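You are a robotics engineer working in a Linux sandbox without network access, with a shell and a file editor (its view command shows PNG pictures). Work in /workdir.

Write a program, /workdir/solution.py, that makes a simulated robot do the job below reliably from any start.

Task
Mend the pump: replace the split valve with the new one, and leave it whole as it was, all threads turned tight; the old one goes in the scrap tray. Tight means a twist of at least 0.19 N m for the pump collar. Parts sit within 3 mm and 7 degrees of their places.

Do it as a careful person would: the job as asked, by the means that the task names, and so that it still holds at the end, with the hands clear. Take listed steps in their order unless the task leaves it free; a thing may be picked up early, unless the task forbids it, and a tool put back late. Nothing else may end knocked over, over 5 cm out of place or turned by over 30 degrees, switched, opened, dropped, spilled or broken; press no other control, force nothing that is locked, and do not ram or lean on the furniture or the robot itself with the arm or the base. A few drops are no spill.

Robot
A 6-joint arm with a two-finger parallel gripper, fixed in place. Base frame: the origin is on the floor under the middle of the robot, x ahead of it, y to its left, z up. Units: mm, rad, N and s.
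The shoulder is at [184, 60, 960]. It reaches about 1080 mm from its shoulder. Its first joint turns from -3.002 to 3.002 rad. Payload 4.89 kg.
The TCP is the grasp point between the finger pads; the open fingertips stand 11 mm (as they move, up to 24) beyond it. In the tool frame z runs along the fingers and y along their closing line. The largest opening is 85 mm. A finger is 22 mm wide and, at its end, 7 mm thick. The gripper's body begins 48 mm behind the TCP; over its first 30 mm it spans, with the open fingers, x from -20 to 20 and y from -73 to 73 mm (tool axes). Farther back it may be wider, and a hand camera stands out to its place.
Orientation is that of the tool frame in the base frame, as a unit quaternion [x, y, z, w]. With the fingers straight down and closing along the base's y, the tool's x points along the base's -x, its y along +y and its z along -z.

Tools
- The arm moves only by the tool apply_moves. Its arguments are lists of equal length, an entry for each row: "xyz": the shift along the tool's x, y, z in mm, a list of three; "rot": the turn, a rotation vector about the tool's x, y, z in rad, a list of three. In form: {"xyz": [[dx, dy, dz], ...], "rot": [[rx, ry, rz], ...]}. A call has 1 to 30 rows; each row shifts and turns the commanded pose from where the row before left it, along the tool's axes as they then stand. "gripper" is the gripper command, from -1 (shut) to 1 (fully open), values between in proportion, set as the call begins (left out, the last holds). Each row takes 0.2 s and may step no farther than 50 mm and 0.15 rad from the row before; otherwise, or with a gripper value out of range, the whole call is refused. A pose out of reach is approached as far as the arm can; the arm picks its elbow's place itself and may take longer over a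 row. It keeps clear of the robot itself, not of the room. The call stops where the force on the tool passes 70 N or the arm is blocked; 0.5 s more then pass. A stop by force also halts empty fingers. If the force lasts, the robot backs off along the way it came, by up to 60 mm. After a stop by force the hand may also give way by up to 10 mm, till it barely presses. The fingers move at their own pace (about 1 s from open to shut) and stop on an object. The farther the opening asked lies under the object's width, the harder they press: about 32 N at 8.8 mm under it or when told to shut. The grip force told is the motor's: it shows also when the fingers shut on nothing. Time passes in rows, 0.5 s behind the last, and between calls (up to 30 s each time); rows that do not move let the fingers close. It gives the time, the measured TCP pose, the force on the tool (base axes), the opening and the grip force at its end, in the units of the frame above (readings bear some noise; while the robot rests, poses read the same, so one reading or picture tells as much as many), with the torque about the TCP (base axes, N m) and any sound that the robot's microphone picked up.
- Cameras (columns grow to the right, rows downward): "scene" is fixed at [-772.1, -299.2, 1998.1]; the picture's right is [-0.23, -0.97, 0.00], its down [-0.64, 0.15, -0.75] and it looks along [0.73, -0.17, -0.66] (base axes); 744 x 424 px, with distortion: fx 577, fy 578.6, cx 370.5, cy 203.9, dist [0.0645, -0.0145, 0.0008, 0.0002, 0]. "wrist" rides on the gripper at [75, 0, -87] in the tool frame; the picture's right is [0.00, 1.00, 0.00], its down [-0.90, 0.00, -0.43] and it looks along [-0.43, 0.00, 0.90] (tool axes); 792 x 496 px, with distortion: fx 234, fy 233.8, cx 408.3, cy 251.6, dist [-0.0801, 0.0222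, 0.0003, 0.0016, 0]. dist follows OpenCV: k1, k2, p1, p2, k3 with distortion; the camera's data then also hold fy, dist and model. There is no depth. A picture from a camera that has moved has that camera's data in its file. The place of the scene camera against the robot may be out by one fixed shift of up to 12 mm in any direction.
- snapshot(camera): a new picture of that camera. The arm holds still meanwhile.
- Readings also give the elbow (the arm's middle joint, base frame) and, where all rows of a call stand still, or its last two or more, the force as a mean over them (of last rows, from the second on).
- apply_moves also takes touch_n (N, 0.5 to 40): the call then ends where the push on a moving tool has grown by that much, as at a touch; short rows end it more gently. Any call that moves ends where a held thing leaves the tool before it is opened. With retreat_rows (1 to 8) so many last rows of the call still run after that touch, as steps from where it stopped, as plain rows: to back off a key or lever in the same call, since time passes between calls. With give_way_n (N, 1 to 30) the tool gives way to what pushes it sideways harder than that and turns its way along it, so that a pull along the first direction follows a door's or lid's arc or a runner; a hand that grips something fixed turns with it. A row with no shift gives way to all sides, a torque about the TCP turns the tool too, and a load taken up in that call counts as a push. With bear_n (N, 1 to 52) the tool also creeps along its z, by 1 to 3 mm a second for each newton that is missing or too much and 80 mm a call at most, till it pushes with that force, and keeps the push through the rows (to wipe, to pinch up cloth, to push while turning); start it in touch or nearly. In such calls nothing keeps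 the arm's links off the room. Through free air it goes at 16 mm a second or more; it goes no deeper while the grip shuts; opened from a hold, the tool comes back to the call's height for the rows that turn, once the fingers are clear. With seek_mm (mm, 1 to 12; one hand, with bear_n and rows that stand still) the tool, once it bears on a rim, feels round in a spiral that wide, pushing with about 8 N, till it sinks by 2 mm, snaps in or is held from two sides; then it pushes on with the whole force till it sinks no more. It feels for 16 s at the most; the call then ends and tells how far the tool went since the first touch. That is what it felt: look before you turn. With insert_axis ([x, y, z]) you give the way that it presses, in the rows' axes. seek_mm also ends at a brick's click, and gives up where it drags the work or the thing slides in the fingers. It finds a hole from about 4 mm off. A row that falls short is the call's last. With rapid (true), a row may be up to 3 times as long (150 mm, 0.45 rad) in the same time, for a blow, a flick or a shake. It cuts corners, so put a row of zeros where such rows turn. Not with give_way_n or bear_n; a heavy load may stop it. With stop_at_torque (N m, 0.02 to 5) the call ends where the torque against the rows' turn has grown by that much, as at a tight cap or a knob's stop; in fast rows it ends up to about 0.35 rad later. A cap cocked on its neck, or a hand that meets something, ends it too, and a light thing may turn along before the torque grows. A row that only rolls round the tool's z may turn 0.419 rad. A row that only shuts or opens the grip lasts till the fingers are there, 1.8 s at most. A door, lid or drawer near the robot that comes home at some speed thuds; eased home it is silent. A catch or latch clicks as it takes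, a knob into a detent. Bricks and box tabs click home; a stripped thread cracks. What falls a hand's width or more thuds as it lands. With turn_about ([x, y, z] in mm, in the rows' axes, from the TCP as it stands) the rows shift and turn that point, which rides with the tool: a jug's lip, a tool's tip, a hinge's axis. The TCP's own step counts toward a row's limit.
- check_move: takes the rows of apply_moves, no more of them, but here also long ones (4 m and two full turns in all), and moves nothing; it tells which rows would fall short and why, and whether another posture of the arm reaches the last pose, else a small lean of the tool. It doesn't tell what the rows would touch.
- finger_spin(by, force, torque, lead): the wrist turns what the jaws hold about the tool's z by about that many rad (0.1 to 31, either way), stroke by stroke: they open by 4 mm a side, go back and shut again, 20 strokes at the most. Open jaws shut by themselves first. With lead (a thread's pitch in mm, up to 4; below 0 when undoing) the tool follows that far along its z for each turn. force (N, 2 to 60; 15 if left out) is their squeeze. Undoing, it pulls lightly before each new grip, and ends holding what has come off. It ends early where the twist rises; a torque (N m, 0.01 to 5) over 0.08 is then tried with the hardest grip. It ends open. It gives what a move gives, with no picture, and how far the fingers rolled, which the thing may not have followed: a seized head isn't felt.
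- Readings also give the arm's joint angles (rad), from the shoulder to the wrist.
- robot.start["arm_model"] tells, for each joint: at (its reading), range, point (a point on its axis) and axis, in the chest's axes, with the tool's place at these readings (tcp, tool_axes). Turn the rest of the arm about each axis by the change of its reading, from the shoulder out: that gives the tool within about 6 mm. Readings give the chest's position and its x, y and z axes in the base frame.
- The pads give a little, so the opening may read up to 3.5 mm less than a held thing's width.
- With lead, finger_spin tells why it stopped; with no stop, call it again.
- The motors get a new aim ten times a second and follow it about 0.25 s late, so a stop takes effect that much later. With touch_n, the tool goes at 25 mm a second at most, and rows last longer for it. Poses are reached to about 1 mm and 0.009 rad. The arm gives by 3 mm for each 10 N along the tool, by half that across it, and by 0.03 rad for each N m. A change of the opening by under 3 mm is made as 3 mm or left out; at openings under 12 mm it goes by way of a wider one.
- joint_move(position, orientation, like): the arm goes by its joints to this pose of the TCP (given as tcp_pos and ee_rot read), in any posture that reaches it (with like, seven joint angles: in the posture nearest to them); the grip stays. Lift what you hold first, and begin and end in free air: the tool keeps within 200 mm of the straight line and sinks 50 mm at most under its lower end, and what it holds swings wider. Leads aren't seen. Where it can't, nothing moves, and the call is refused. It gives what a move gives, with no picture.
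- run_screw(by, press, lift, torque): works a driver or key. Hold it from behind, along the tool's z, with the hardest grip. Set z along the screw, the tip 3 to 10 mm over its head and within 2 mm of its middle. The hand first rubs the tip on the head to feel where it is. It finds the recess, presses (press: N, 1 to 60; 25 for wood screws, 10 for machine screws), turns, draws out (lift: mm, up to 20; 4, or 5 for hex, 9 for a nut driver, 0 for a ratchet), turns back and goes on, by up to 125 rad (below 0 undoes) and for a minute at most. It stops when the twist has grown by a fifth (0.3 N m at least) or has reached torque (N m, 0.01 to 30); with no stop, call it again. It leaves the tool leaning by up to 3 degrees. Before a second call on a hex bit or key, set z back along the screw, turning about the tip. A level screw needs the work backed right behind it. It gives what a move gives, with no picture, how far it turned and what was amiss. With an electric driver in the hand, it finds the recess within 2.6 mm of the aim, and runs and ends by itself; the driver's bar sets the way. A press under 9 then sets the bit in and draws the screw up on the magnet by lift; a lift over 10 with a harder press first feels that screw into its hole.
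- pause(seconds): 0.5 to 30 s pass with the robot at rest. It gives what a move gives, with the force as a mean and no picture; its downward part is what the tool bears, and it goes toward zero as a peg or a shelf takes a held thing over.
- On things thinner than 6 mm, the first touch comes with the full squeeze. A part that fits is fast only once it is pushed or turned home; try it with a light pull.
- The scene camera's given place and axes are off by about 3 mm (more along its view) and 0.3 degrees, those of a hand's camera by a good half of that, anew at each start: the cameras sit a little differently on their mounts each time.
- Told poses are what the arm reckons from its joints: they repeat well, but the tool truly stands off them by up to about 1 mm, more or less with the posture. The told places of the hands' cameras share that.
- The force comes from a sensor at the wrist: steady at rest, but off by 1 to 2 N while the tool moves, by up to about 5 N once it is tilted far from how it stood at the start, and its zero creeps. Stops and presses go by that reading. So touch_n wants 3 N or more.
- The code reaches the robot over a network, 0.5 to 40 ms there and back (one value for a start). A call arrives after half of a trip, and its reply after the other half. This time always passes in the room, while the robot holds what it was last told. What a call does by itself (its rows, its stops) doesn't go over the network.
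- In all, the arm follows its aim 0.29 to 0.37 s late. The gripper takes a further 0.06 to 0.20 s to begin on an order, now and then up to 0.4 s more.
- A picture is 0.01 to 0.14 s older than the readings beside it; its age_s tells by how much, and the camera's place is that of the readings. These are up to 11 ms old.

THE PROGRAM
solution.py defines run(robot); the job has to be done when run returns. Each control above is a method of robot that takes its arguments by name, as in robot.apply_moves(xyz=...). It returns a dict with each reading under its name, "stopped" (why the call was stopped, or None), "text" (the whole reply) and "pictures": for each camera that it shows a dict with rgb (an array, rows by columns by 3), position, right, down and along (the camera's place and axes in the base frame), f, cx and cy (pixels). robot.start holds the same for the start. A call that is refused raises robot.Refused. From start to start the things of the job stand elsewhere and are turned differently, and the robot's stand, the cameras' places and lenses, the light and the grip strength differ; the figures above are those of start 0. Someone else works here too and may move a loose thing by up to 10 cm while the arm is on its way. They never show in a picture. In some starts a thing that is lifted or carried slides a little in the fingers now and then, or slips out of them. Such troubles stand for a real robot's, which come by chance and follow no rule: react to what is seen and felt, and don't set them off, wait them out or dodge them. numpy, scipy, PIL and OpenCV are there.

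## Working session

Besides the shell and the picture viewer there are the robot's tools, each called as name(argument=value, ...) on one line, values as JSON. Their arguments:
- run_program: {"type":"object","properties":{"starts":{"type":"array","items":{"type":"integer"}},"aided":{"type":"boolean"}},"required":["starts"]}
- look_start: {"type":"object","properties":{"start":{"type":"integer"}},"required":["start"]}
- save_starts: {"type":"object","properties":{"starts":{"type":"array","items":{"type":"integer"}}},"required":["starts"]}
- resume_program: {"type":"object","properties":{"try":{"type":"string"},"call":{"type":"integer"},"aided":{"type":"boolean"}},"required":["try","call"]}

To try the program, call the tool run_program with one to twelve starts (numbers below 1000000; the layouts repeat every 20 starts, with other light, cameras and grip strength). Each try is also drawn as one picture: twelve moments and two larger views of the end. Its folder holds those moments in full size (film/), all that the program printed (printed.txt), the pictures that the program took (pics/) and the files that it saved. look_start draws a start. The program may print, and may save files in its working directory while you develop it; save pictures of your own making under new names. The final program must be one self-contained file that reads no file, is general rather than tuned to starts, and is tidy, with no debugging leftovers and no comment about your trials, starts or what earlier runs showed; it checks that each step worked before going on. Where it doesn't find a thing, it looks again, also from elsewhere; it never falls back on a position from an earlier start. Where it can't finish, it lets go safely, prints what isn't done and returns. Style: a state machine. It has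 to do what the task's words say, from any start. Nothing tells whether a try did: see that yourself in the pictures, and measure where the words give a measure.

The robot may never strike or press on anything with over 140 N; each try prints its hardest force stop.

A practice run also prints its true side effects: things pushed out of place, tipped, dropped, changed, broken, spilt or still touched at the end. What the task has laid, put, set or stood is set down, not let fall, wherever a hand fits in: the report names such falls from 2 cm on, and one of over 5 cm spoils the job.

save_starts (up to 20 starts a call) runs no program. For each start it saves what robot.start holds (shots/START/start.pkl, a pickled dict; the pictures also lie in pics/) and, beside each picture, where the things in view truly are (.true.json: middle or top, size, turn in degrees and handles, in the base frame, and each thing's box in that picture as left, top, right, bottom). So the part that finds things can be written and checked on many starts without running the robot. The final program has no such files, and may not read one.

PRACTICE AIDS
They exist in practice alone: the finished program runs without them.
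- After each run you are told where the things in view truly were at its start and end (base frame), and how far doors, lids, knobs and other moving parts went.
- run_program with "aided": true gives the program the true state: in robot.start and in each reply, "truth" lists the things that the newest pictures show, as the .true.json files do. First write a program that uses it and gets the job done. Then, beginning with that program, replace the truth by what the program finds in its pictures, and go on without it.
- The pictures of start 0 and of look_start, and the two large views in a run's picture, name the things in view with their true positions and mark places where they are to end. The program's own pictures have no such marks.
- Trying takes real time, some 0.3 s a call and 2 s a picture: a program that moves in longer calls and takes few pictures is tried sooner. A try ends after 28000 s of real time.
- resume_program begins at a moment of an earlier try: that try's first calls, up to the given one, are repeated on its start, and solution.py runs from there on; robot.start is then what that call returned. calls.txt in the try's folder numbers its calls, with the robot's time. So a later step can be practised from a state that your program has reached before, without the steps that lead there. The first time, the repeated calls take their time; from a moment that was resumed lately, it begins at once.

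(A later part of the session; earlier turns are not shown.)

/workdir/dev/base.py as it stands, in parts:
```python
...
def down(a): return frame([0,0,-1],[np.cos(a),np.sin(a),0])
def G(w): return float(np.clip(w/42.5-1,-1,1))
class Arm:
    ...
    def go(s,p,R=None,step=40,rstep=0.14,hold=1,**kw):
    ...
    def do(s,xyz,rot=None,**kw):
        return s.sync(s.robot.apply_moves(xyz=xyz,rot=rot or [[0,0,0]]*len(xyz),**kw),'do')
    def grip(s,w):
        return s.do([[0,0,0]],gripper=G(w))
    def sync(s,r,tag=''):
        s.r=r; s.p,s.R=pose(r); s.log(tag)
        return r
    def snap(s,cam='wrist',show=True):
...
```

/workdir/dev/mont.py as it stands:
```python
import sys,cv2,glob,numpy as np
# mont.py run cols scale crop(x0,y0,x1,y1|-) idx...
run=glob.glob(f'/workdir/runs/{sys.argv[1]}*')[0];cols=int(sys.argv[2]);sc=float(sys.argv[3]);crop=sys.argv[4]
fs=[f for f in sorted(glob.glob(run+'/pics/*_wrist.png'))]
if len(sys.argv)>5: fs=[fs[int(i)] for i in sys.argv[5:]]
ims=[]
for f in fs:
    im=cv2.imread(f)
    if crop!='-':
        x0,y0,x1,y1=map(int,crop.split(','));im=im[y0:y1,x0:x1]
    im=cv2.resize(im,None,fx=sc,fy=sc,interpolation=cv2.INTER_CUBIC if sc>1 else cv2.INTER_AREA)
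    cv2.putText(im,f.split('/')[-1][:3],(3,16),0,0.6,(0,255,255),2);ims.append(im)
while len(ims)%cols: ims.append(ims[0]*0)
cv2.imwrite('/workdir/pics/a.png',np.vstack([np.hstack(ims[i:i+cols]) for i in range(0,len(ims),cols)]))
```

resume_program(try="005_start17", call=41, aided=true)

```text
start 17: the program ran to its end; ended at 168 s after 12 calls; force stops 0; side effects: spump collar is still touched; picture: runs/006_start17/film.png
truly, at the start (base frame, mm): new valve middle [600.0, -356.0, 757.0], turned -101.0 degrees; pump barrel middle [470.0, -495.0, 869.0], turned 180.0 degrees; pump plunger middle [470.0, -495.0, 904.0], turned 180.0 degrees; pump collar middle [470.0, -495.0, 838.0], turned 180.0 degrees; plunger top middle [470.0, -495.0, 939.0], turned 180.0 degrees; spump scrap top [233.0, -459.0, 744.0], turned -156.0 degrees
truly, at the end (base frame, mm): new valve middle [600.0, -356.0, 757.0], turned -101.0 degrees; pump barrel middle [470.0, -495.0, 869.0], turned 180.0 degrees; pump plunger middle [740.0, -564.0, 777.0], turned -180.0 degrees; pump collar middle [470.0, -495.0, 854.0], turned 180.0 degrees; plunger top middle [740.0, -564.0, 812.0], turned -180.0 degrees; spump scrap top [233.0, -459.0, 744.0], turned -156.0 degrees; scrap tray middle [233.0, -459.0, 755.0], turned -156.0 degrees; plunger rest middle [740.0, -565.0, 754.0], turned -180.0 degrees; sauce pump leaflet middle [689.0, -771.0, 873.0], turned 179.0 degrees
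go 470.6 -494.8 856.0 j6 -1.086 F 0.2 0.1 0.6 T -0.04 0.03 0.01 op 62.3 0.0
  snap new valve ((600, -356, 757), 0, 259) pump barrel ((470, -495, 869), 0, 180) pump plunger ((740, -564, 777), 0, 180) pump collar ((470, -495, 838), 0, 180) plunger top ((740, -564, 812), 0, 180) spump scrap ((233, -459, 744), None, 204) scrap tray ((233, -459, 755), 0, 204) plunger rest ((740, -565, 754), 0, 180) sauce pump leaflet ((689, -771, 873), 0, 179)
do 470.6 -495.1 856.3 j6 -1.087 F 0.4 0.2 0.3 T -0.06 0.04 0.01 op 52.1 42.8
  snap
spin 470.4 -495.1 859.5 j6 -1.117 F 0.1 0.0 0.3 T -0.01 0.01 0.01 op 64.8 0.1 fingers rolled: -6.301 strokes: 4
  snap pump collar ((470, -495, 840), 0, 181)
spin 470.3 -495.0 862.8 j6 -1.126 F 0.4 0.1 0.1 T -0.03 0.05 0.01 op 64.8 0.1 fingers rolled: -6.301 strokes: 4
  snap pump collar ((470, -495, 842), 0, 182)
spin 470.7 -495.1 870.3 j6 -1.138 F -0.2 -0.4 -0.4 T 0.05 -0.03 0.0 op 52.1 43.0 fingers rolled: -6.301 strokes: 4 stopped: it has come off its thread and is still held
  snap pump collar ((470, -495, 848), 0, 183)
go 470.5 -495.1 875.5 j6 -1.094 F 0.4 -0.2 -0.6 T 0.02 0.05 0.0 op 52.1 43.3
  snap pump collar ((470, -495, 854), 1, 180)
```

```bash
cd /workdir; cat runs/006_start17/calls.txt | tail -13; cat > dev/e5.py <<'E'
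def run(robot):
    a=Arm(robot)
    P=np.array([470,-495,0.]);Z=np.array([0,0,1.])
    a.go(P+960*Z,down(np.pi),step=10); a.snap()
    C=np.array([430,-360,0.])
    a.go(C+960*Z);a.go(C+800*Z);a.snap()
    a.go(C+750*Z,step=4,touch_n=4);a.snap()
    a.grip(70);a.go(C+880*Z);a.snap();a.go(C+980*Z)
    a.go(P+980*Z,gripper=G(50));a.snap()
    a.go(P+895*Z);a.snap();a.grip(0);a.snap()
    a.go(P+900*Z,step=2);a.snap()
    a.go(P+960*Z,step=10);a.snap()
    B=np.array([530,-340,0.])
    a.go(B+960*Z);a.go(B+820*Z);a.snap()
    a.go(B+780*Z,step=4,touch_n=4);a.snap()
    a.grip(50);a.go(B+900*Z);a.snap();a.go(B+960*Z)
    a.go(P+960*Z,gripper=G(40));a.snap()
    a.go(P+900*Z);a.snap()
    a.go(P+865*Z);a.snap();a.grip(0);a.snap()
    a.go(P+868*Z,step=1);a.snap()
    a.go(P+873*Z,step=1);a.snap()
    a.go(P+920*Z,step=10);a.snap()
    T=np.array([233,-459,0.])
    a.go(T+920*Z);a.go(T+800*Z);a.snap()
    a.go(T+760*Z,step=4,touch_n=4);a.snap()
    a.grip(35);a.go(T+920*Z);a.snap()
    a.go(P+920*Z);a.snap()
    a.go(P+920*Z+[60,0,0]);a.snap()
E
cat dev/base.py dev/e5.py > solution.py
```

```text
41 47.7 s apply_moves
42 49.0 s apply_moves
43 49.0 s snapshot
44 51.1 s apply_moves
45 51.2 s snapshot
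46 94.7 s finger_spin
47 94.8 s snapshot
48 131.1 s finger_spin
49 131.1 s snapshot
50 166.1 s finger_spin
51 166.2 s snapshot
52 167.7 s apply_moves
53 167.7 s snapshot
```

resume_program(try="006_start17", call=53, aided=true)

```text
start 17: the program ran to its end; ended at 222 s after 56 calls; force stops 0; side effects: none; picture: runs/007_start17/film.png
truly, at the start (base frame, mm): new valve middle [600.0, -356.0, 757.0], turned -101.0 degrees; pump barrel middle [470.0, -495.0, 869.0], turned 180.0 degrees; pump plunger middle [470.0, -495.0, 904.0], turned 180.0 degrees; pump collar middle [470.0, -495.0, 838.0], turned 180.0 degrees; plunger top middle [470.0, -495.0, 939.0], turned 180.0 degrees; spump scrap top [233.0, -459.0, 744.0], turned -156.0 degrees
truly, at the end (base frame, mm): new valve middle [600.0, -356.0, 757.0], turned -101.0 degrees; pump barrel middle [530.0, -341.0, 772.0], turned -180.0 degrees; pump plunger middle [740.0, -564.0, 777.0], turned -180.0 degrees; pump collar middle [429.0, -360.0, 749.0], turned 180.0 degrees; plunger top middle [740.0, -564.0, 812.0], turned -180.0 degrees; split valve middle [233.0, -458.0, 761.0], turned -180.0 degrees; spump scrap top [233.0, -459.0, 744.0], turned -156.0 degrees; plunger rest middle [740.0, -565.0, 754.0], turned -180.0 degrees; sauce pump leaflet middle [689.0, -771.0, 873.0], turned 179.0 degrees; scrap tray middle [233.0, -459.0, 755.0], turned -156.0 degrees
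go 470.1 -494.5 894.2 j6 -1.086 F 0.1 -0.2 0.2 T 0.01 0.01 0.02 op 49.9 0.0
  snap
do 470.0 -494.4 894.5 j6 -1.086 F 0.1 0.1 0.4 T 0.04 0.04 0.02 op 30.1 43.7
  snap pump barrel ((470, -494, 869), 0, 180)
go 470.3 -495.2 900.1 j6 -1.094 F 0.5 0.0 -1.5 T 0.0 0.06 -0.02 op 30.1 43.6
  snap pump barrel ((470, -495, 875), 0, 180)
go 470.1 -494.6 960.3 j6 -1.086 F 0.1 -0.4 -1.7 T 0.03 0.02 -0.01 op 30.1 43.4
  snap pump barrel ((470, -495, 935), 0, 180) split valve ((470, -495, 842), 0, 180)
go 529.8 -340.1 959.3 j6 -0.857 F 0.7 -0.5 -1.2 T 0.05 0.08 0.01 op 30.1 43.9
go 530.3 -340.9 820.2 j6 -0.857 F 0.1 -0.1 -1.3 T 0.01 0.02 0.01 op 30.1 44.0
  snap pump barrel ((530, -341, 795), 0, 180)
go 530.4 -340.5 797.7 j6 -0.866 F 0.1 -0.5 1.2 T 0.15 0.03 0.01 op 30.1 43.3 stopped in row 8: touch
  snap pump barrel ((530, -341, 772), 0, 180)
do 530.4 -340.5 797.7 j6 -0.866 F 0.1 -0.6 0.7 T 0.07 0.01 0.02 op 49.9 0.1
go 530.2 -340.1 900.0 j6 -0.859 F 0.7 -0.2 -0.5 T 0.03 0.11 -0.01 op 49.9 0.1
  snap
go 529.7 -339.9 959.7 j6 -0.855 F 0.5 0.1 -0.2 T -0.02 0.05 -0.02 op 49.9 0.0
go 470.5 -495.0 960.5 j6 -1.096 F 0.4 -0.1 0.2 T 0.02 0.06 0.0 op 40.0 0.0
  snap
go 469.8 -495.6 899.9 j6 -1.089 F 0.6 -0.1 0.4 T 0.01 0.08 0.01 op 40.0 0.0
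  snap
go 470.6 -494.6 865.3 j6 -1.087 F 1.1 0.2 0.2 T -0.04 0.15 0.0 op 40.0 0.0
  snap
do 470.6 -494.6 865.5 j6 -1.087 F 0.9 0.3 0.5 T -0.06 0.12 0.01 op 19.2 43.4
  snap split valve ((470, -494, 842), 0, 180)
go 470.0 -494.9 867.6 j6 -1.089 F 0.7 0.5 -0.1 T -0.08 0.1 0.01 op 19.2 43.8
  snap split valve ((469, -495, 844), 0, 180)
go 469.8 -494.8 873.6 j6 -1.091 F 0.3 0.2 -0.3 T -0.04 0.04 -0.02 op 19.2 43.4
  snap split valve ((469, -495, 850), 1, 180)
go 469.5 -494.5 919.8 j6 -1.087 F 0.0 -0.1 -1.0 T 0.0 0.0 -0.01 op 19.2 44.1
  snap split valve ((469, -495, 896), 0, 180)
go 233.1 -459.6 918.8 j6 -1.491 F 0.3 -0.3 0.1 T 0.04 0.04 0.0 op 19.2 43.7
go 233.7 -459.3 799.7 j6 -1.485 F 0.2 0.1 0.7 T -0.03 0.02 0.0 op 19.2 43.8
  snap split valve ((233, -459, 776), 0, 180)
go 233.6 -458.7 784.4 j6 -1.485 F 0.4 -0.3 1.1 T -0.04 0.04 0.01 op 19.2 43.8 stopped in row 6: touch
  snap split valve ((233, -458, 761), 0, 180)
do 233.6 -458.7 784.3 j6 -1.485 F 0.2 0.2 0.2 T -0.03 0.01 0.01 op 35.6 0.0
go 231.8 -459.0 920.0 j6 -1.492 F 0.5 0.0 -0.6 T -0.01 0.08 -0.01 op 35.6 0.1
  snap
go 470.5 -495.3 919.9 j6 -1.089 F -0.3 0.1 -0.3 T -0.03 -0.04 0.0 op 35.6 0.0
  snap
go 530.2 -495.4 920.0 j6 -1.009 F -0.2 0.3 -0.2 T -0.05 -0.04 -0.02 op 35.6 0.1
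  snap
```

```bash
cd /workdir; head -12 runs/007_start17/printed.txt | cut -c1-200; ls runs/007_start17/pics/*.png | wc -l; tail -1 runs/007_start17/calls.txt; python3 dev/mont.py 007 5 1.25 260,80,560,400 -24 -23 -22 -21 -20 -19 -18 -17 -16 -14 -13 -12 -11 -10 -9 -6 -5 -3 -2 -1
```

```text
go 470.1 -494.5 960.2 j6 -1.086 F 0.2 -0.3 -0.6 T 0.03 0.03 0.0 op 52.1 42.8
  snap new valve ((600, -356, 757), 0, 259) pump barrel ((470, -495, 869), 0, 180) pump plunger ((740, -564, 777), 0, 180) pump collar ((470, -495, 938), 1, 179) plunger top ((740, -564, 812), 0, 180)
go 429.7 -360.1 959.9 j6 -1.031 F 0.4 -0.7 -0.3 T 0.1 0.03 0.01 op 52.1 42.8
go 429.8 -359.9 800.7 j6 -1.04 F 0.5 -0.2 0.2 T 0.02 0.07 0.01 op 52.1 42.9
  snap pump collar ((429, -360, 779), 1, 180)
go 429.9 -359.6 771.7 j6 -1.04 F 0.5 0.3 1.1 T -0.01 0.08 0.0 op 52.1 42.8 stopped in row 10: touch
  snap pump collar ((429, -359, 750), 1, 180)
do 428.9 -355.7 769.0 j6 -1.038 F -1.3 8.9 -3.9 T -0.15 0.0 0.01 op 68.8 0.1
go 430.8 -363.3 882.8 j6 -1.033 F 0.0 -0.3 -0.1 T 0.03 -0.01 -0.01 op 70.1 0.1
  snap pump collar ((429, -360, 749), 0, 180)
go 429.5 -360.5 979.6 j6 -1.033 F 0.8 -0.3 -0.1 T 0.04 0.11 0.0 op 70.1 0.0
go 470.1 -494.9 980.2 j6 -1.086 F 0.1 0.0 0.2 T -0.02 0.02 0.0 op 49.9 0.0
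25
109 222.4 s snapshot
```

View /workdir/pics/a.png

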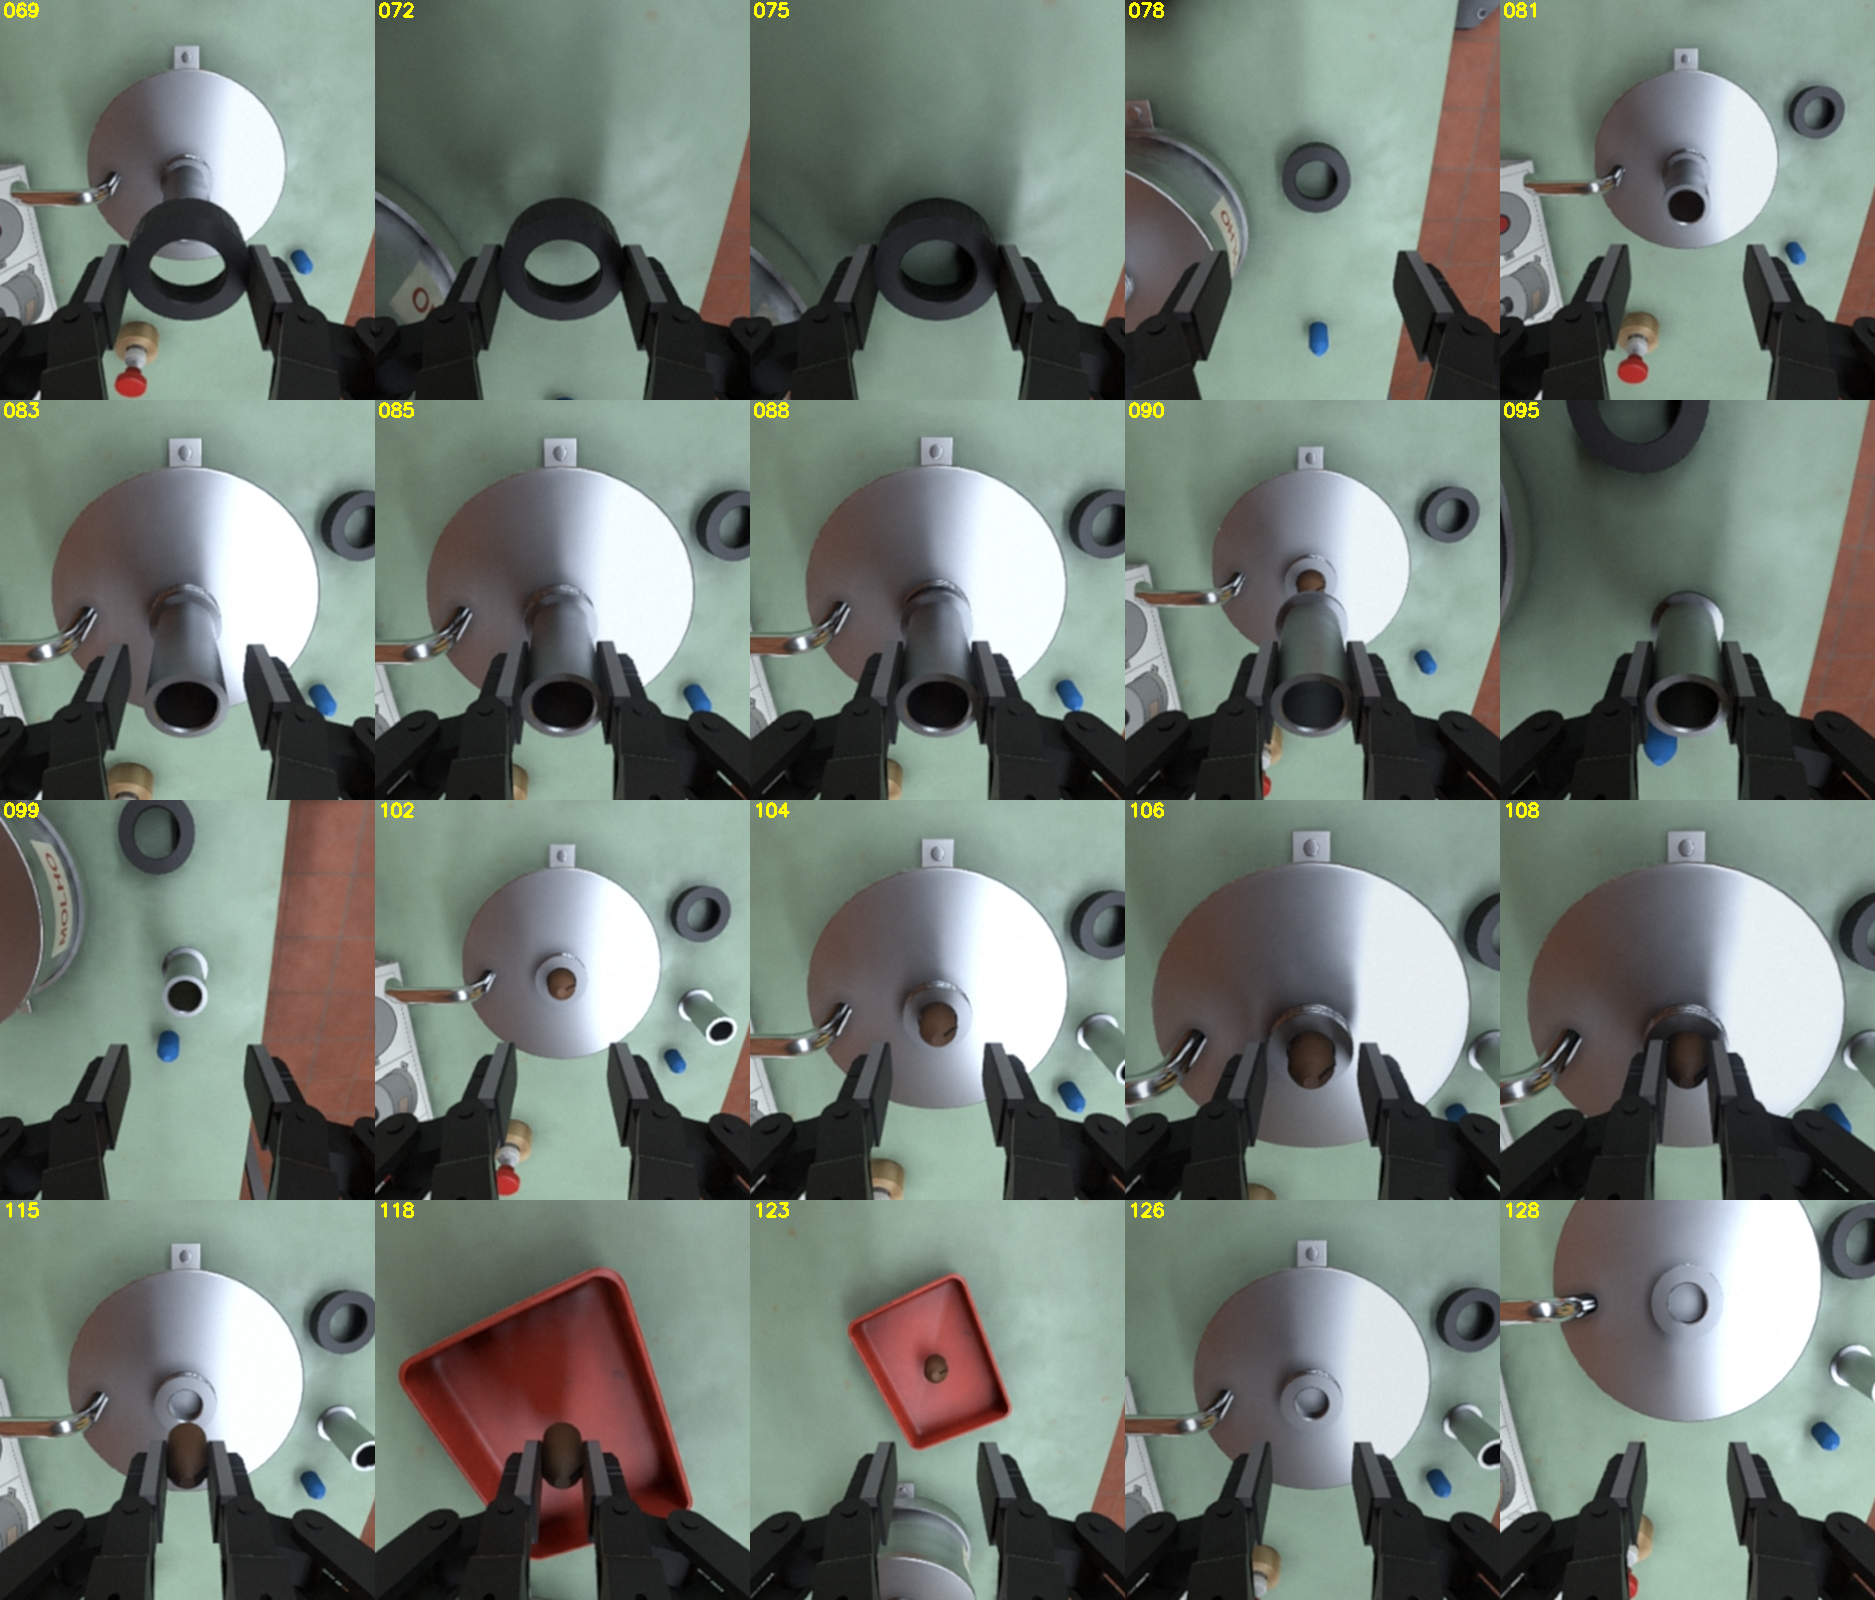

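```bash
cd /workdir; cat > dev/e6.py <<'E'
def run(robot):
    a=Arm(robot)
    P=np.array([470,-495,0.]);Z=np.array([0,0,1.])
    V=np.array([600,-356,0.]);C=np.array([429.3,-360,0.]);B=np.array([530,-341,0.]);Q=np.array([740,-564.5,0.])
    a.go(V+920*Z,down(np.pi));a.go(V+779*Z,step=20);a.grip(0);a.snap()
    a.go(V+920*Z);a.go(P+920*Z);a.go(P+880*Z);a.snap()
    a.go(P+855*Z,step=2,touch_n=4);a.snap()
    a.do([[0,0,0]]*5,bear_n=10);a.snap()
    a.grip(35);a.snap()
    a.go(P+920*Z,gripper=G(45));a.go(B+920*Z);a.snap();a.go(B+797*Z,step=20);a.grip(0);a.snap()
    a.go(B+960*Z);a.go(P+960*Z);a.go(P+922*Z);a.snap()
    a.go(P+885*Z,step=2,touch_n=4);a.snap()
    a.grip(45);a.snap()
    a.go(P+960*Z,gripper=G(64));a.go(C+960*Z);a.go(C+768*Z,step=20);a.grip(0);a.snap()
    a.go(C+960*Z);a.go(P+960*Z);a.go(P+935*Z);a.snap()
    a.go(P+850*Z,step=3,touch_n=4);a.snap()
    a.do([[0,0,0]]*5,bear_n=5);a.snap()
    for i in range(5):
        a.sync(robot.finger_spin(by=6.3,force=30,lead=2,torque=0.3),'spin'); a.snap()
        if 'stopped' in a.r['text']: break
E
cat dev/base.py dev/e6.py > solution.py
```

```text
(no output)
```

resume_program(try="007_start17", call=109, aided=true)

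```text
start 17: the program ran to its end; ended at 271 s after 43 calls; force stops 4, the hardest at 116 N; side effects: spump barrel on the floor; spump worn is still touched; picture: runs/008_start17/film.png
truly, at the start (base frame, mm): new valve middle [600.0, -356.0, 757.0], turned -101.0 degrees; pump barrel middle [470.0, -495.0, 869.0], turned 180.0 degrees; pump plunger middle [470.0, -495.0, 904.0], turned 180.0 degrees; pump collar middle [470.0, -495.0, 838.0], turned 180.0 degrees; plunger top middle [470.0, -495.0, 939.0], turned 180.0 degrees; spump scrap top [233.0, -459.0, 744.0], turned -156.0 degrees
truly, at the end (base frame, mm): new valve middle [462.0, -536.0, 835.0], turned 61.0 degrees; pump barrel middle [503.0, 779.0, 17.0], turned -178.0 degrees; pump plunger middle [740.0, -564.0, 777.0], turned -180.0 degrees; pump collar middle [429.0, -360.0, 749.0], turned 180.0 degrees; plunger top middle [740.0, -564.0, 812.0], turned -180.0 degrees; split valve middle [470.0, -495.0, 842.0], turned 180.0 degrees; spump scrap top [233.0, -459.0, 744.0], turned -156.0 degrees; scrap tray middle [233.0, -459.0, 755.0], turned -156.0 degrees; plunger rest middle [740.0, -565.0, 754.0], turned -180.0 degrees; sauce pump leaflet middle [689.0, -771.0, 873.0], turned 179.0 degrees
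, the hardest at 106 N
go 530.3 -340.9 919.8 j6 -0.864 F 0.0 -0.5 -0.5 T 0.07 -0.02 0.0 op 45.3 0.1 stops so far: 3, the hardest at 106 N
  snap
go 529.3 -341.1 797.5 j6 -0.864 F 0.2 0.0 0.2 T 0.0 0.02 0.0 op 45.3 0.0 stops so far: 3, the hardest at 106 N
do 529.2 -341.1 797.5 j6 -0.864 F 0.3 -0.2 0.3 T 0.03 0.03 -0.01 op 0.0 34.8 stops so far: 3, the hardest at 106 N
  snap
go 530.6 -340.1 960.7 j6 -0.859 F 0.3 -0.3 -0.9 T 0.04 0.05 -0.02 op 0.0 34.6 stops so far: 3, the hardest at 106 N
go 469.1 -494.9 960.0 j6 -1.086 F 0.0 0.0 0.6 T 0.0 0.01 0.01 op 0.0 35.1 stops so far: 3, the hardest at 106 N
go 470.8 -495.5 921.7 j6 -1.084 F 0.3 0.1 0.0 T -0.02 0.06 0.01 op 0.0 34.7 stops so far: 3, the hardest at 106 N
  snap
go 470.6 -495.7 916.8 j6 -1.084 F 0.0 -0.1 1.5 T -0.02 0.03 0.01 op 0.0 34.9 stops so far: 3, the hardest at 106 N stopped in row 5: touch
  snap new valve ((471, -497, 876), 0, 258)
do 470.3 -494.8 916.3 j6 -1.084 F 0.5 -0.5 0.0 T 0.06 0.07 0.01 op 45.6 0.1 stops so far: 3, the hardest at 106 N
  snap new valve ((462, -536, 835), 90, 61)
go 470.4 -494.9 960.5 j6 -1.096 F 0.6 -0.1 -0.6 T 0.02 0.09 -0.01 op 64.5 0.0 stops so far: 3, the hardest at 106 N
go 429.2 -360.0 958.9 j6 -1.03 F 0.0 -0.6 -0.4 T 0.09 0.0 -0.01 op 64.5 0.0 stops so far: 3, the hardest at 106 N
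go 428.9 -359.2 785.0 j6 -1.028 F -1.1 1.7 0.1 T 0.0 -0.05 -0.03 op 64.5 0.0 stops so far: 4, the hardest at 116 N stopped in row 11: the force on the tool passed its limit at 116 N (the readings are from after the stop); the commanded pose is now the measured one
do 428.8 -359.4 786.0 j6 -1.028 F -0.6 0.1 0.0 T -0.03 -0.09 -0.01 op 0.0 33.0 stops so far: 4, the hardest at 116 N
  snap
go 429.4 -360.5 960.4 j6 -1.038 F 0.0 0.1 0.0 T -0.03 -0.01 0.0 op 0.0 33.6 stops so far: 4, the hardest at 116 N
go 469.6 -494.9 959.5 j6 -1.091 F -0.1 0.3 -0.5 T -0.06 0.0 0.0 op 0.0 33.2 stops so far: 4, the hardest at 116 N
go 470.0 -494.8 935.1 j6 -1.086 F 0.6 -0.4 0.8 T 0.06 0.09 0.01 op 0.0 33.5 stops so far: 4, the hardest at 116 N
  snap
go 470.1 -495.1 883.0 j6 -1.089 F 0.2 -0.6 1.2 T 0.01 0.02 0.0 op 0.0 34.0 stops so far: 4, the hardest at 116 N stopped in row 21: touch
  snap
do 470.2 -495.2 882.8 j6 -1.089 F 0.0 0.3 5.0 T 0.03 0.05 0.02 op 0.0 34.3 stops so far: 4, the hardest at 116 N
  snap
spin 470.2 -495.2 883.2 j6 -1.089 F 0.4 -0.3 0.4 T 0.01 0.05 0.01 op 0.0 33.6 stops so far: 4, the hardest at 116 N fingers rolled: 0.0 strokes: 0 stopped: the jaws are shut, and hold nothing
  snap
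```

```bash
cd /workdir; head -16 runs/008_start17/printed.txt | cut -c1-200
```

```text
go 599.6 -355.7 921.0 j6 -0.794 F 0.5 -0.5 -0.1 T 0.06 0.08 0.01 op 34.7 0.0 stops so far: 3, the hardest at 106 N
go 599.6 -355.2 778.8 j6 -0.785 F 0.3 0.0 0.4 T -0.01 0.05 0.0 op 34.7 0.1 stops so far: 3, the hardest at 106 N
do 599.6 -355.2 779.0 j6 -0.785 F 0.5 0.2 0.5 T 0.0 0.06 0.01 op 18.9 43.5 stops so far: 3, the hardest at 106 N
  snap new valve ((600, -355, 757), 1, 259) pump barrel ((503, 779, 17), 94, 182) pump plunger ((740, -564, 777), 0, 180) pump collar ((429, -360, 749), 0, 180) plunger top ((740, -564, 812), 0, 180) 
go 600.2 -356.3 920.3 j6 -0.794 F -0.1 -0.3 -0.7 T 0.06 -0.01 -0.01 op 18.9 44.0 stops so far: 3, the hardest at 106 N
go 469.6 -494.8 919.7 j6 -1.091 F 0.6 0.3 0.0 T -0.05 0.1 0.0 op 18.9 43.6 stops so far: 3, the hardest at 106 N
go 470.5 -496.1 894.2 j6 -1.093 F -2.0 4.1 30.8 T 0.21 0.04 0.01 op 18.9 44.2 stops so far: 3, the hardest at 106 N
  snap new valve ((471, -496, 875), 0, 258) split valve ((470, -495, 841), 0, 180)
go 470.8 -496.4 894.8 j6 -1.093 F 0.3 -0.5 3.6 T 0.07 0.03 0.0 op 18.9 44.0 stops so far: 3, the hardest at 106 N stopped in row 1: touch
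  snap new valve ((471, -497, 876), 0, 258) split valve ((470, -495, 842), 0, 180)
do 470.7 -495.9 894.5 j6 -1.093 F 0.0 -0.2 9.7 T 0.05 -0.01 0.0 op 18.9 43.7 stops so far: 3, the hardest at 106 N
  snap new valve ((471, -496, 875), 0, 258)
do 470.9 -496.3 894.9 j6 -1.093 F 0.4 -0.1 -0.2 T 0.01 0.06 0.0 op 35.3 0.0 stops so far: 3, the hardest at 106 N
  snap new valve ((471, -496, 876), 0, 258)
go 469.4 -494.6 916.2 j6 -1.082 F 0.1 -0.2 -0.4 T 0.01 0.01 -0.01 op 45.3 0.0 stops so far: 3, the hardest at 106 N
go 530.3 -340.9 919.8 j6 -0.864 F 0.0 -0.5 -0.5 T 0.07 -0.02 0.0 op 45.3 0.1 stops so far: 3, the hardest at 106 N
```

View /workdir/runs/008_start17/film.png

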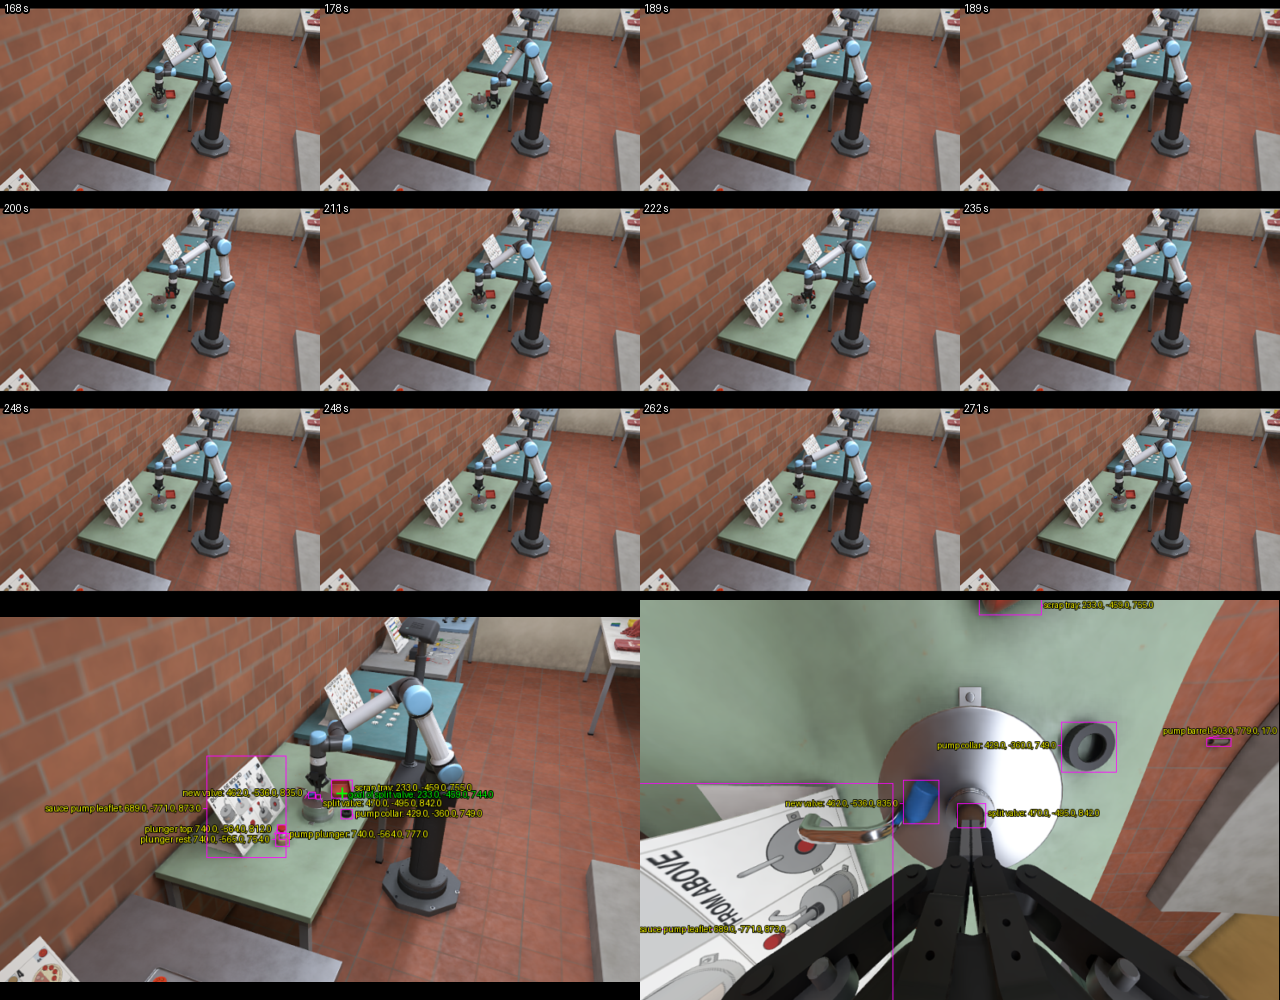

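```bash
cd /workdir; paste runs/007_start17/calls.txt runs/008_start17/calls.txt | sed -n '40,72p'
```

```text
40 46.4 s apply_moves	40 46.4 s apply_moves
41 47.7 s apply_moves	41 47.7 s apply_moves
42 49.0 s apply_moves	42 49.0 s apply_moves
43 49.0 s snapshot	43 49.0 s snapshot
44 51.1 s apply_moves	44 51.1 s apply_moves
45 51.2 s snapshot	45 51.2 s snapshot
46 94.7 s finger_spin	46 94.7 s finger_spin
47 94.8 s snapshot	47 94.8 s snapshot
48 131.1 s finger_spin	48 131.1 s finger_spin
49 131.1 s snapshot	49 131.1 s snapshot
50 166.1 s finger_spin	50 166.1 s finger_spin
51 166.2 s snapshot	51 166.2 s snapshot
52 167.7 s apply_moves	52 167.7 s apply_moves
53 167.7 s snapshot	53 167.7 s snapshot
54 170.5 s apply_moves	54 170.5 s apply_moves
55 170.5 s snapshot	55 170.5 s snapshot
56 172.2 s apply_moves	56 172.2 s apply_moves
57 173.9 s apply_moves	57 173.9 s apply_moves
58 173.9 s snapshot	58 173.9 s snapshot
59 176.4 s apply_moves	59 176.4 s apply_moves
60 176.4 s snapshot	60 176.4 s snapshot
61 177.7 s apply_moves	61 177.7 s apply_moves
62 179.2 s apply_moves	62 179.2 s apply_moves
63 179.2 s snapshot	63 179.2 s snapshot
64 180.7 s apply_moves	64 180.7 s apply_moves
65 182.4 s apply_moves	65 182.4 s apply_moves
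66 182.4 s snapshot	66 182.4 s snapshot
67 183.9 s apply_moves	67 183.9 s apply_moves
68 183.9 s snapshot	68 183.9 s snapshot
69 185.4 s apply_moves	69 185.4 s apply_moves
70 185.4 s snapshot	70 185.4 s snapshot
71 186.9 s apply_moves	71 186.9 s apply_moves
72 186.9 s snapshot	72 186.9 s snapshot
```

```bash
cd /workdir; paste runs/007_start17/calls.txt runs/008_start17/calls.txt | sed -n '73,100p' | awk '{printf "%s:%s/%s ",$1,$2,$6}'; echo; python3 - <<'E'
import glob,json,os
for f in sorted(glob.glob('runs/008_start17/pics/*_wrist.json'))[:3]: print(f)
E
```

```text
73:189.0/189.0 74:189.1/189.1 75:190.9/190.8 76:192.6/192.4 77:192.7/192.5 78:194.9/195.6 79:194.9/195.6 80:196.2/197.3 81:197.7/198.7 82:197.7/198.8 83:199.0/200.1 84:200.9/201.9 85:200.9/202.0 86:202.2/203.2 87:202.2/203.3 88:203.3/204.4 89:203.3/204.4 90:204.8/205.7 91:204.8/205.7 92:206.3/207.2 93:206.3/207.2 94:208.4/209.3 95:208.4/209.3 96:210.3/210.7 97:210.4/210.7 98:212.5/211.7 99:213.9/212.7 100:214.0/212.8 
runs/008_start17/pics/129_wrist.json
runs/008_start17/pics/134_wrist.json
runs/008_start17/pics/138_wrist.json
```

```bash
cd /workdir; cat > dev/e7.py <<'E'
Z=np.array([0,0,1.])
def stretch(p,R):
    z=R.apply([0,0,1.]);W=p-242*z-[60,0,960];q=np.arctan2(W[1],W[0])-np.arcsin(134/np.hypot(W[0],W[1]))
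    n=np.array([-np.sin(q),np.cos(q),0]);o=np.cross(z,n);o/=np.linalg.norm(o)
    return np.linalg.norm(W-134*n-100*o)
def lean(ang,t): return down(ang)*Rot.from_rotvec([0,-t,0])
def az(p): return np.arctan2(p[1],p[0]-60)+np.pi
def need(p,zs):
    for t in np.arange(0,0.9,0.05):
        if all(stretch(np.array([p[0],p[1],z]),lean(az(p),t))<808 for z in zs): return t
class Lost(Exception): pass
def run(robot):
    a=Arm(robot);T={}
    def see(cam='wrist'):
        a.snap(cam);T.update(a.truth)
    def at(n):
        t=T[n];return np.array(t.get('centre',t.get('top')),float)*[1,1,0]
    def go(p,R=None,**k):
        r=a.go(p,R,**k)
        if r['stopped'] and 'touch_n' not in k or (r['stopped'] and 'as much' not in r['stopped']): raise Lost(r['stopped'])
        return r
    def over(p,z,R=None,**k):
        if a.p[2]<z-3: go([a.p[0],a.p[1],z])
        go(p+z*Z,R,**k)
    for t in robot.start['truth']: T[t['name']]=t
    P=at('pump barrel');RP=down(az(P))
    try:
        u=(P-[60,0,0]);u/=np.linalg.norm(u)
        go(np.array([60,0,0])+u*600+1100*Z,RP);see()
        go(P+1000*Z,RP,gripper=G(56));see()
        go(P+1000*Z,down(az(P)+1.5));see();go(P+1000*Z,down(az(P)-1.5));see();go(P+1000*Z,RP)
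        Q=at('plunger rest');V=at('new valve');S=at('spump scrap')
        yaw=np.radians(T['pump barrel']['yaw'])
        spots=[]
        for r in (170,200,230):
            for d in np.radians(np.arange(-180,180,10)):
                c=P+r*np.array([np.cos(d),np.sin(d),0]);loc=Rot.from_rotvec([0,0,-yaw]).apply(c-P)
                if -100<loc[1]<60 and np.linalg.norm(c-V)>110 and np.linalg.norm(c-Q)>120 and np.linalg.norm(c-S)>150 and stretch(c+930*Z,RP)<800 and all(np.linalg.norm(c-o)>110 for o in spots): spots.append(c)
        print('spots',spots)
        if len(spots)<2:
            spots=[]
            for r in (170,200,230,300,350,400,450):
              for d in np.radians(np.arange(-180,180,10)):
                c=P+r*np.array([np.cos(d),np.sin(d),0]);loc=Rot.from_rotvec([0,0,-yaw]).apply(c-P)
                if -130<loc[1]<100 and np.linalg.norm(c-V)>110 and np.linalg.norm(c-Q)>120 and np.linalg.norm(c-S)>150 and stretch(c+930*Z,RP)<800 and all(np.linalg.norm(c-o)>110 for o in spots): spots.append(c)
        C,B=spots[:2]
        tang=lambda c: down(az(P)+(np.arctan2(*(c-P)[1::-1])-az(P)+np.pi/2)%np.pi-np.pi/2)
        tq=need(Q,(826,900));print('rest',Q,'lean',tq)
        RPq=lean(az(P),tq);RQ=lean(az(Q),tq);off=lambda R:-8*R.apply([0,0,1.])
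        go(P+1000*Z,RPq);go(P+945*Z+off(RPq),step=20);a.grip(0);go(a.p+45*Z,step=10);see()
        Q=at('plunger rest')
        go((Q+P)/2+990*Z);go(Q+880*Z+off(RQ),RQ);see()
        d=at('plunger rest')-at('pump plunger');go(a.p+d)
        go(a.p-70*Z,step=4,touch_n=4);a.grip(56);see();go(a.p+70*Z);go((Q+P)/2+980*Z)
        go(P+980*Z,RP,gripper=G(64));go(P+856*Z,step=20)
        for i in range(5):
            a.sync(robot.finger_spin(by=-12,force=30,lead=-2),'spin')
            if 'come off' in a.r['text']: break
        see();go(P+935*Z,step=10);go(C+935*Z,tang(C));go(C+790*Z);see();go(C+750*Z,step=4,touch_n=4);a.grip(64);over(C,940);see()
        go(P+940*Z,RP,gripper=G(46));go(P+895*Z);a.grip(0);go(P+935*Z,step=10);go(B+935*Z,tang(B));go(B+815*Z);see();go(B+780*Z,step=4,touch_n=4);a.grip(46);over(B,900);see()
        go(P+900*Z,RP,gripper=G(36));go(P+865*Z);a.grip(0);go(P+915*Z,step=10);see();S=at('spump scrap')
        go(S+915*Z,down(az(S)));see();S=at('spump scrap');go(S+800*Z);go(S+760*Z,step=4,touch_n=4);a.grip(34);over(S,915);see()
        tv=need(V,(780,915));RV=lean(az(V),tv);print('lean',tv)
        go(V+915*Z,RV);see();V=at('new valve');go(V+850*Z+off(RV));see();V=at('new valve')
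        zv=RV.apply([0,0,1.]);go(V+(757+11*np.sin(tv))*Z-24*zv,step=20);a.grip(0);see();over(a.p*[1,1,0],915)
        RPv=lean(az(P),tv);go(P+915*Z,RPv);see()
        def put(name,zc,down_by):
            go(a.p+(zc-T[name]['centre'][2])*Z+P-at(name));see();go(a.p+P-at(name))
            go(a.p-down_by*Z,step=3,touch_n=4);see()
        put('new valve',862,30);a.grip(34);see()
        over(P,915);go(B+915*Z,tang(B),gripper=G(46));see();B=at('pump barrel');go(B+797*Z,step=20);a.grip(0);over(B,935);go(P+935*Z,RP);see()
        put('pump barrel',900,40);a.grip(46);see()
        over(P,940);go(C+940*Z,tang(C),gripper=G(64));see();C=at('pump collar');go(C+768*Z,step=20);a.grip(0);over(C,940);go(P+940*Z,RP);see()
        put('pump collar',917,90)
        a.do([[0,0,0]]*5,bear_n=5);see()
        for i in range(5):
            a.sync(robot.finger_spin(by=12,force=30,lead=2,torque=0.3),'spin'); see()
            if 'stopped' in a.r['text']: break
        over(P,960);go((Q+P)/2+960*Z,gripper=G(56));go(Q+890*Z+off(RQ),RQ);see();Q=at('plunger top')
        go(Q+818*Z+off(RQ),step=20);a.grip(0);go(a.p+60*Z,step=10);go((Q+P)/2+990*Z);go(P+992*Z+off(RPq),RPq);see()
        put('pump plunger',942,50);a.grip(56);go(a.p+50*Z);see()
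    except Lost as e:
        print('LOST',e);see();robot.pause(seconds=3);see();see('scene')
E
cat dev/base.py dev/e7.py > solution.py
```

```text
(no output)
```

run_program(starts=[17], aided=true)

```text
start 17: the program ran to its end; ended at 380 s after 137 calls; force stops 0; side effects: none; picture: runs/009_start17/film.png
truly, at the start (base frame, mm): new valve middle [600.0, -356.0, 757.0], turned -101.0 degrees; pump barrel middle [470.0, -495.0, 869.0], turned 180.0 degrees; pump plunger middle [470.0, -495.0, 904.0], turned 180.0 degrees; pump collar middle [470.0, -495.0, 838.0], turned 180.0 degrees; plunger top middle [470.0, -495.0, 939.0], turned 180.0 degrees; spump scrap top [233.0, -459.0, 744.0], turned -156.0 degrees
truly, at the end (base frame, mm): pump barrel middle [470.0, -495.0, 869.0], turned 179.0 degrees; pump plunger middle [470.0, -496.0, 904.0], turned 179.0 degrees; pump collar middle [470.0, -495.0, 838.0], turned -176.0 degrees; plunger top middle [470.0, -496.0, 939.0], turned 179.0 degrees; split valve middle [234.0, -459.0, 761.0], turned 161.0 degrees; spump scrap top [233.0, -459.0, 744.0], turned -156.0 degrees; scrap tray middle [233.0, -459.0, 755.0], turned -156.0 degrees; plunger rest middle [740.0, -565.0, 754.0], turned -180.0 degrees; sauce pump leaflet middle [689.0, -771.0, 873.0], turned 179.0 degrees
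 -0.01 op 51.1 42.1
go 321.9 -580.2 939.4 j6 -1.881 F 0.6 -0.3 0.0 T 0.03 0.09 -0.02 op 51.1 41.7
go 470.1 -494.2 941.5 j6 -0.213 F -0.2 -0.3 -0.7 T 0.03 -0.04 0.0 op 51.1 41.8
  snap pump collar ((470, -495, 922), 0, 179)
go 470.2 -494.1 936.4 j6 -0.213 F -0.3 -0.3 -0.1 T 0.03 -0.04 -0.01 op 51.1 42.0
  snap pump collar ((470, -495, 917), 0, 179)
go 469.3 -494.4 936.3 j6 -0.211 F 0.0 -0.3 -0.6 T 0.03 0.02 0.01 op 51.1 42.8
go 470.1 -494.7 863.0 j6 -0.202 F 0.4 0.3 0.7 T 0.01 0.0 -0.01 op 50.8 41.6 stopped in row 27: touch
  snap pump collar ((470, -495, 844), 0, 178)
do 470.1 -494.7 863.0 j6 -0.202 F -0.2 1.1 4.7 T 0.06 0.02 0.0 op 50.8 42.1
  snap
spin 470.0 -495.1 861.8 j6 2.372 F 0.2 0.3 -0.2 T -0.06 0.03 0.01 op 63.9 0.0 fingers rolled: 12.008 strokes: 5
  snap pump collar ((470, -495, 840), 0, 210)
spin 470.4 -495.1 860.5 j6 -0.108 F -0.3 -0.3 -0.1 T 0.0 -0.06 -0.02 op 63.9 0.0 fingers rolled: 6.65 strokes: 5 stopped: the twist at the wrist rose to the torque asked for
  snap pump collar ((470, -495, 838), 0, 184)
go 470.4 -494.8 959.9 j6 -0.208 F 0.1 -0.3 -0.7 T 0.02 0.01 -0.01 op 63.9 0.1
go 470.5 -494.8 959.6 j6 -0.208 F 0.1 -0.3 -0.7 T 0.02 -0.02 0.0 op 63.9 0.1
go 605.0 -529.9 961.3 j6 -0.07 F -0.1 -0.3 -0.3 T 0.03 -0.02 0.01 op 56.1 0.0
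go 740.1 -564.7 897.8 j6 -0.148 F 0.2 0.3 -0.2 T -0.06 0.03 -0.01 op 56.1 0.0
  snap
go 737.5 -566.2 825.5 j6 -0.162 F 0.2 -0.4 0.4 T 0.06 0.03 0.01 op 56.1 0.0
do 737.5 -566.2 825.8 j6 -0.162 F 0.2 -0.5 0.5 T 0.04 0.02 0.02 op 39.7 41.4
go 736.8 -566.7 885.9 j6 -0.155 F 0.2 0.2 -1.4 T -0.05 0.03 -0.01 op 39.7 42.2
go 605.1 -530.2 990.2 j6 -0.253 F 0.4 -0.6 -0.9 T 0.07 0.05 0.0 op 39.7 42.5
go 470.1 -494.3 999.7 j6 -0.208 F 0.9 -0.6 -0.8 T 0.08 0.11 0.0 op 39.7 41.8
  snap pump plunger ((471, -494, 951), 1, 179) plunger top ((470, -494, 986), 1, 179)
go 469.7 -495.5 990.8 j6 -0.206 F 0.4 -0.1 -0.6 T -0.01 0.04 0.02 op 39.7 42.5
  snap pump plunger ((470, -495, 942), 1, 179) plunger top ((470, -496, 977), 1, 179)
go 469.8 -495.3 990.6 j6 -0.215 F 0.3 0.0 -0.2 T -0.01 0.02 0.01 op 39.7 41.7
go 469.4 -495.8 952.8 j6 -0.216 F 0.3 -0.2 0.2 T 0.02 -0.06 0.02 op 39.7 41.9 stopped in row 16: touch
  snap pump plunger ((470, -496, 904), 1, 179) plunger top ((469, -496, 939), 1, 179)
do 469.4 -495.8 952.8 j6 -0.216 F -0.1 -0.1 0.0 T -0.01 -0.02 0.01 op 56.4 0.0
go 469.4 -495.7 1002.7 j6 -0.208 F 0.2 0.0 -0.8 T -0.03 0.03 0.0 op 56.4 0.1
  snap pump plunger ((470, -496, 904), 0, 179) plunger top ((470, -496, 939), 0, 179)
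```

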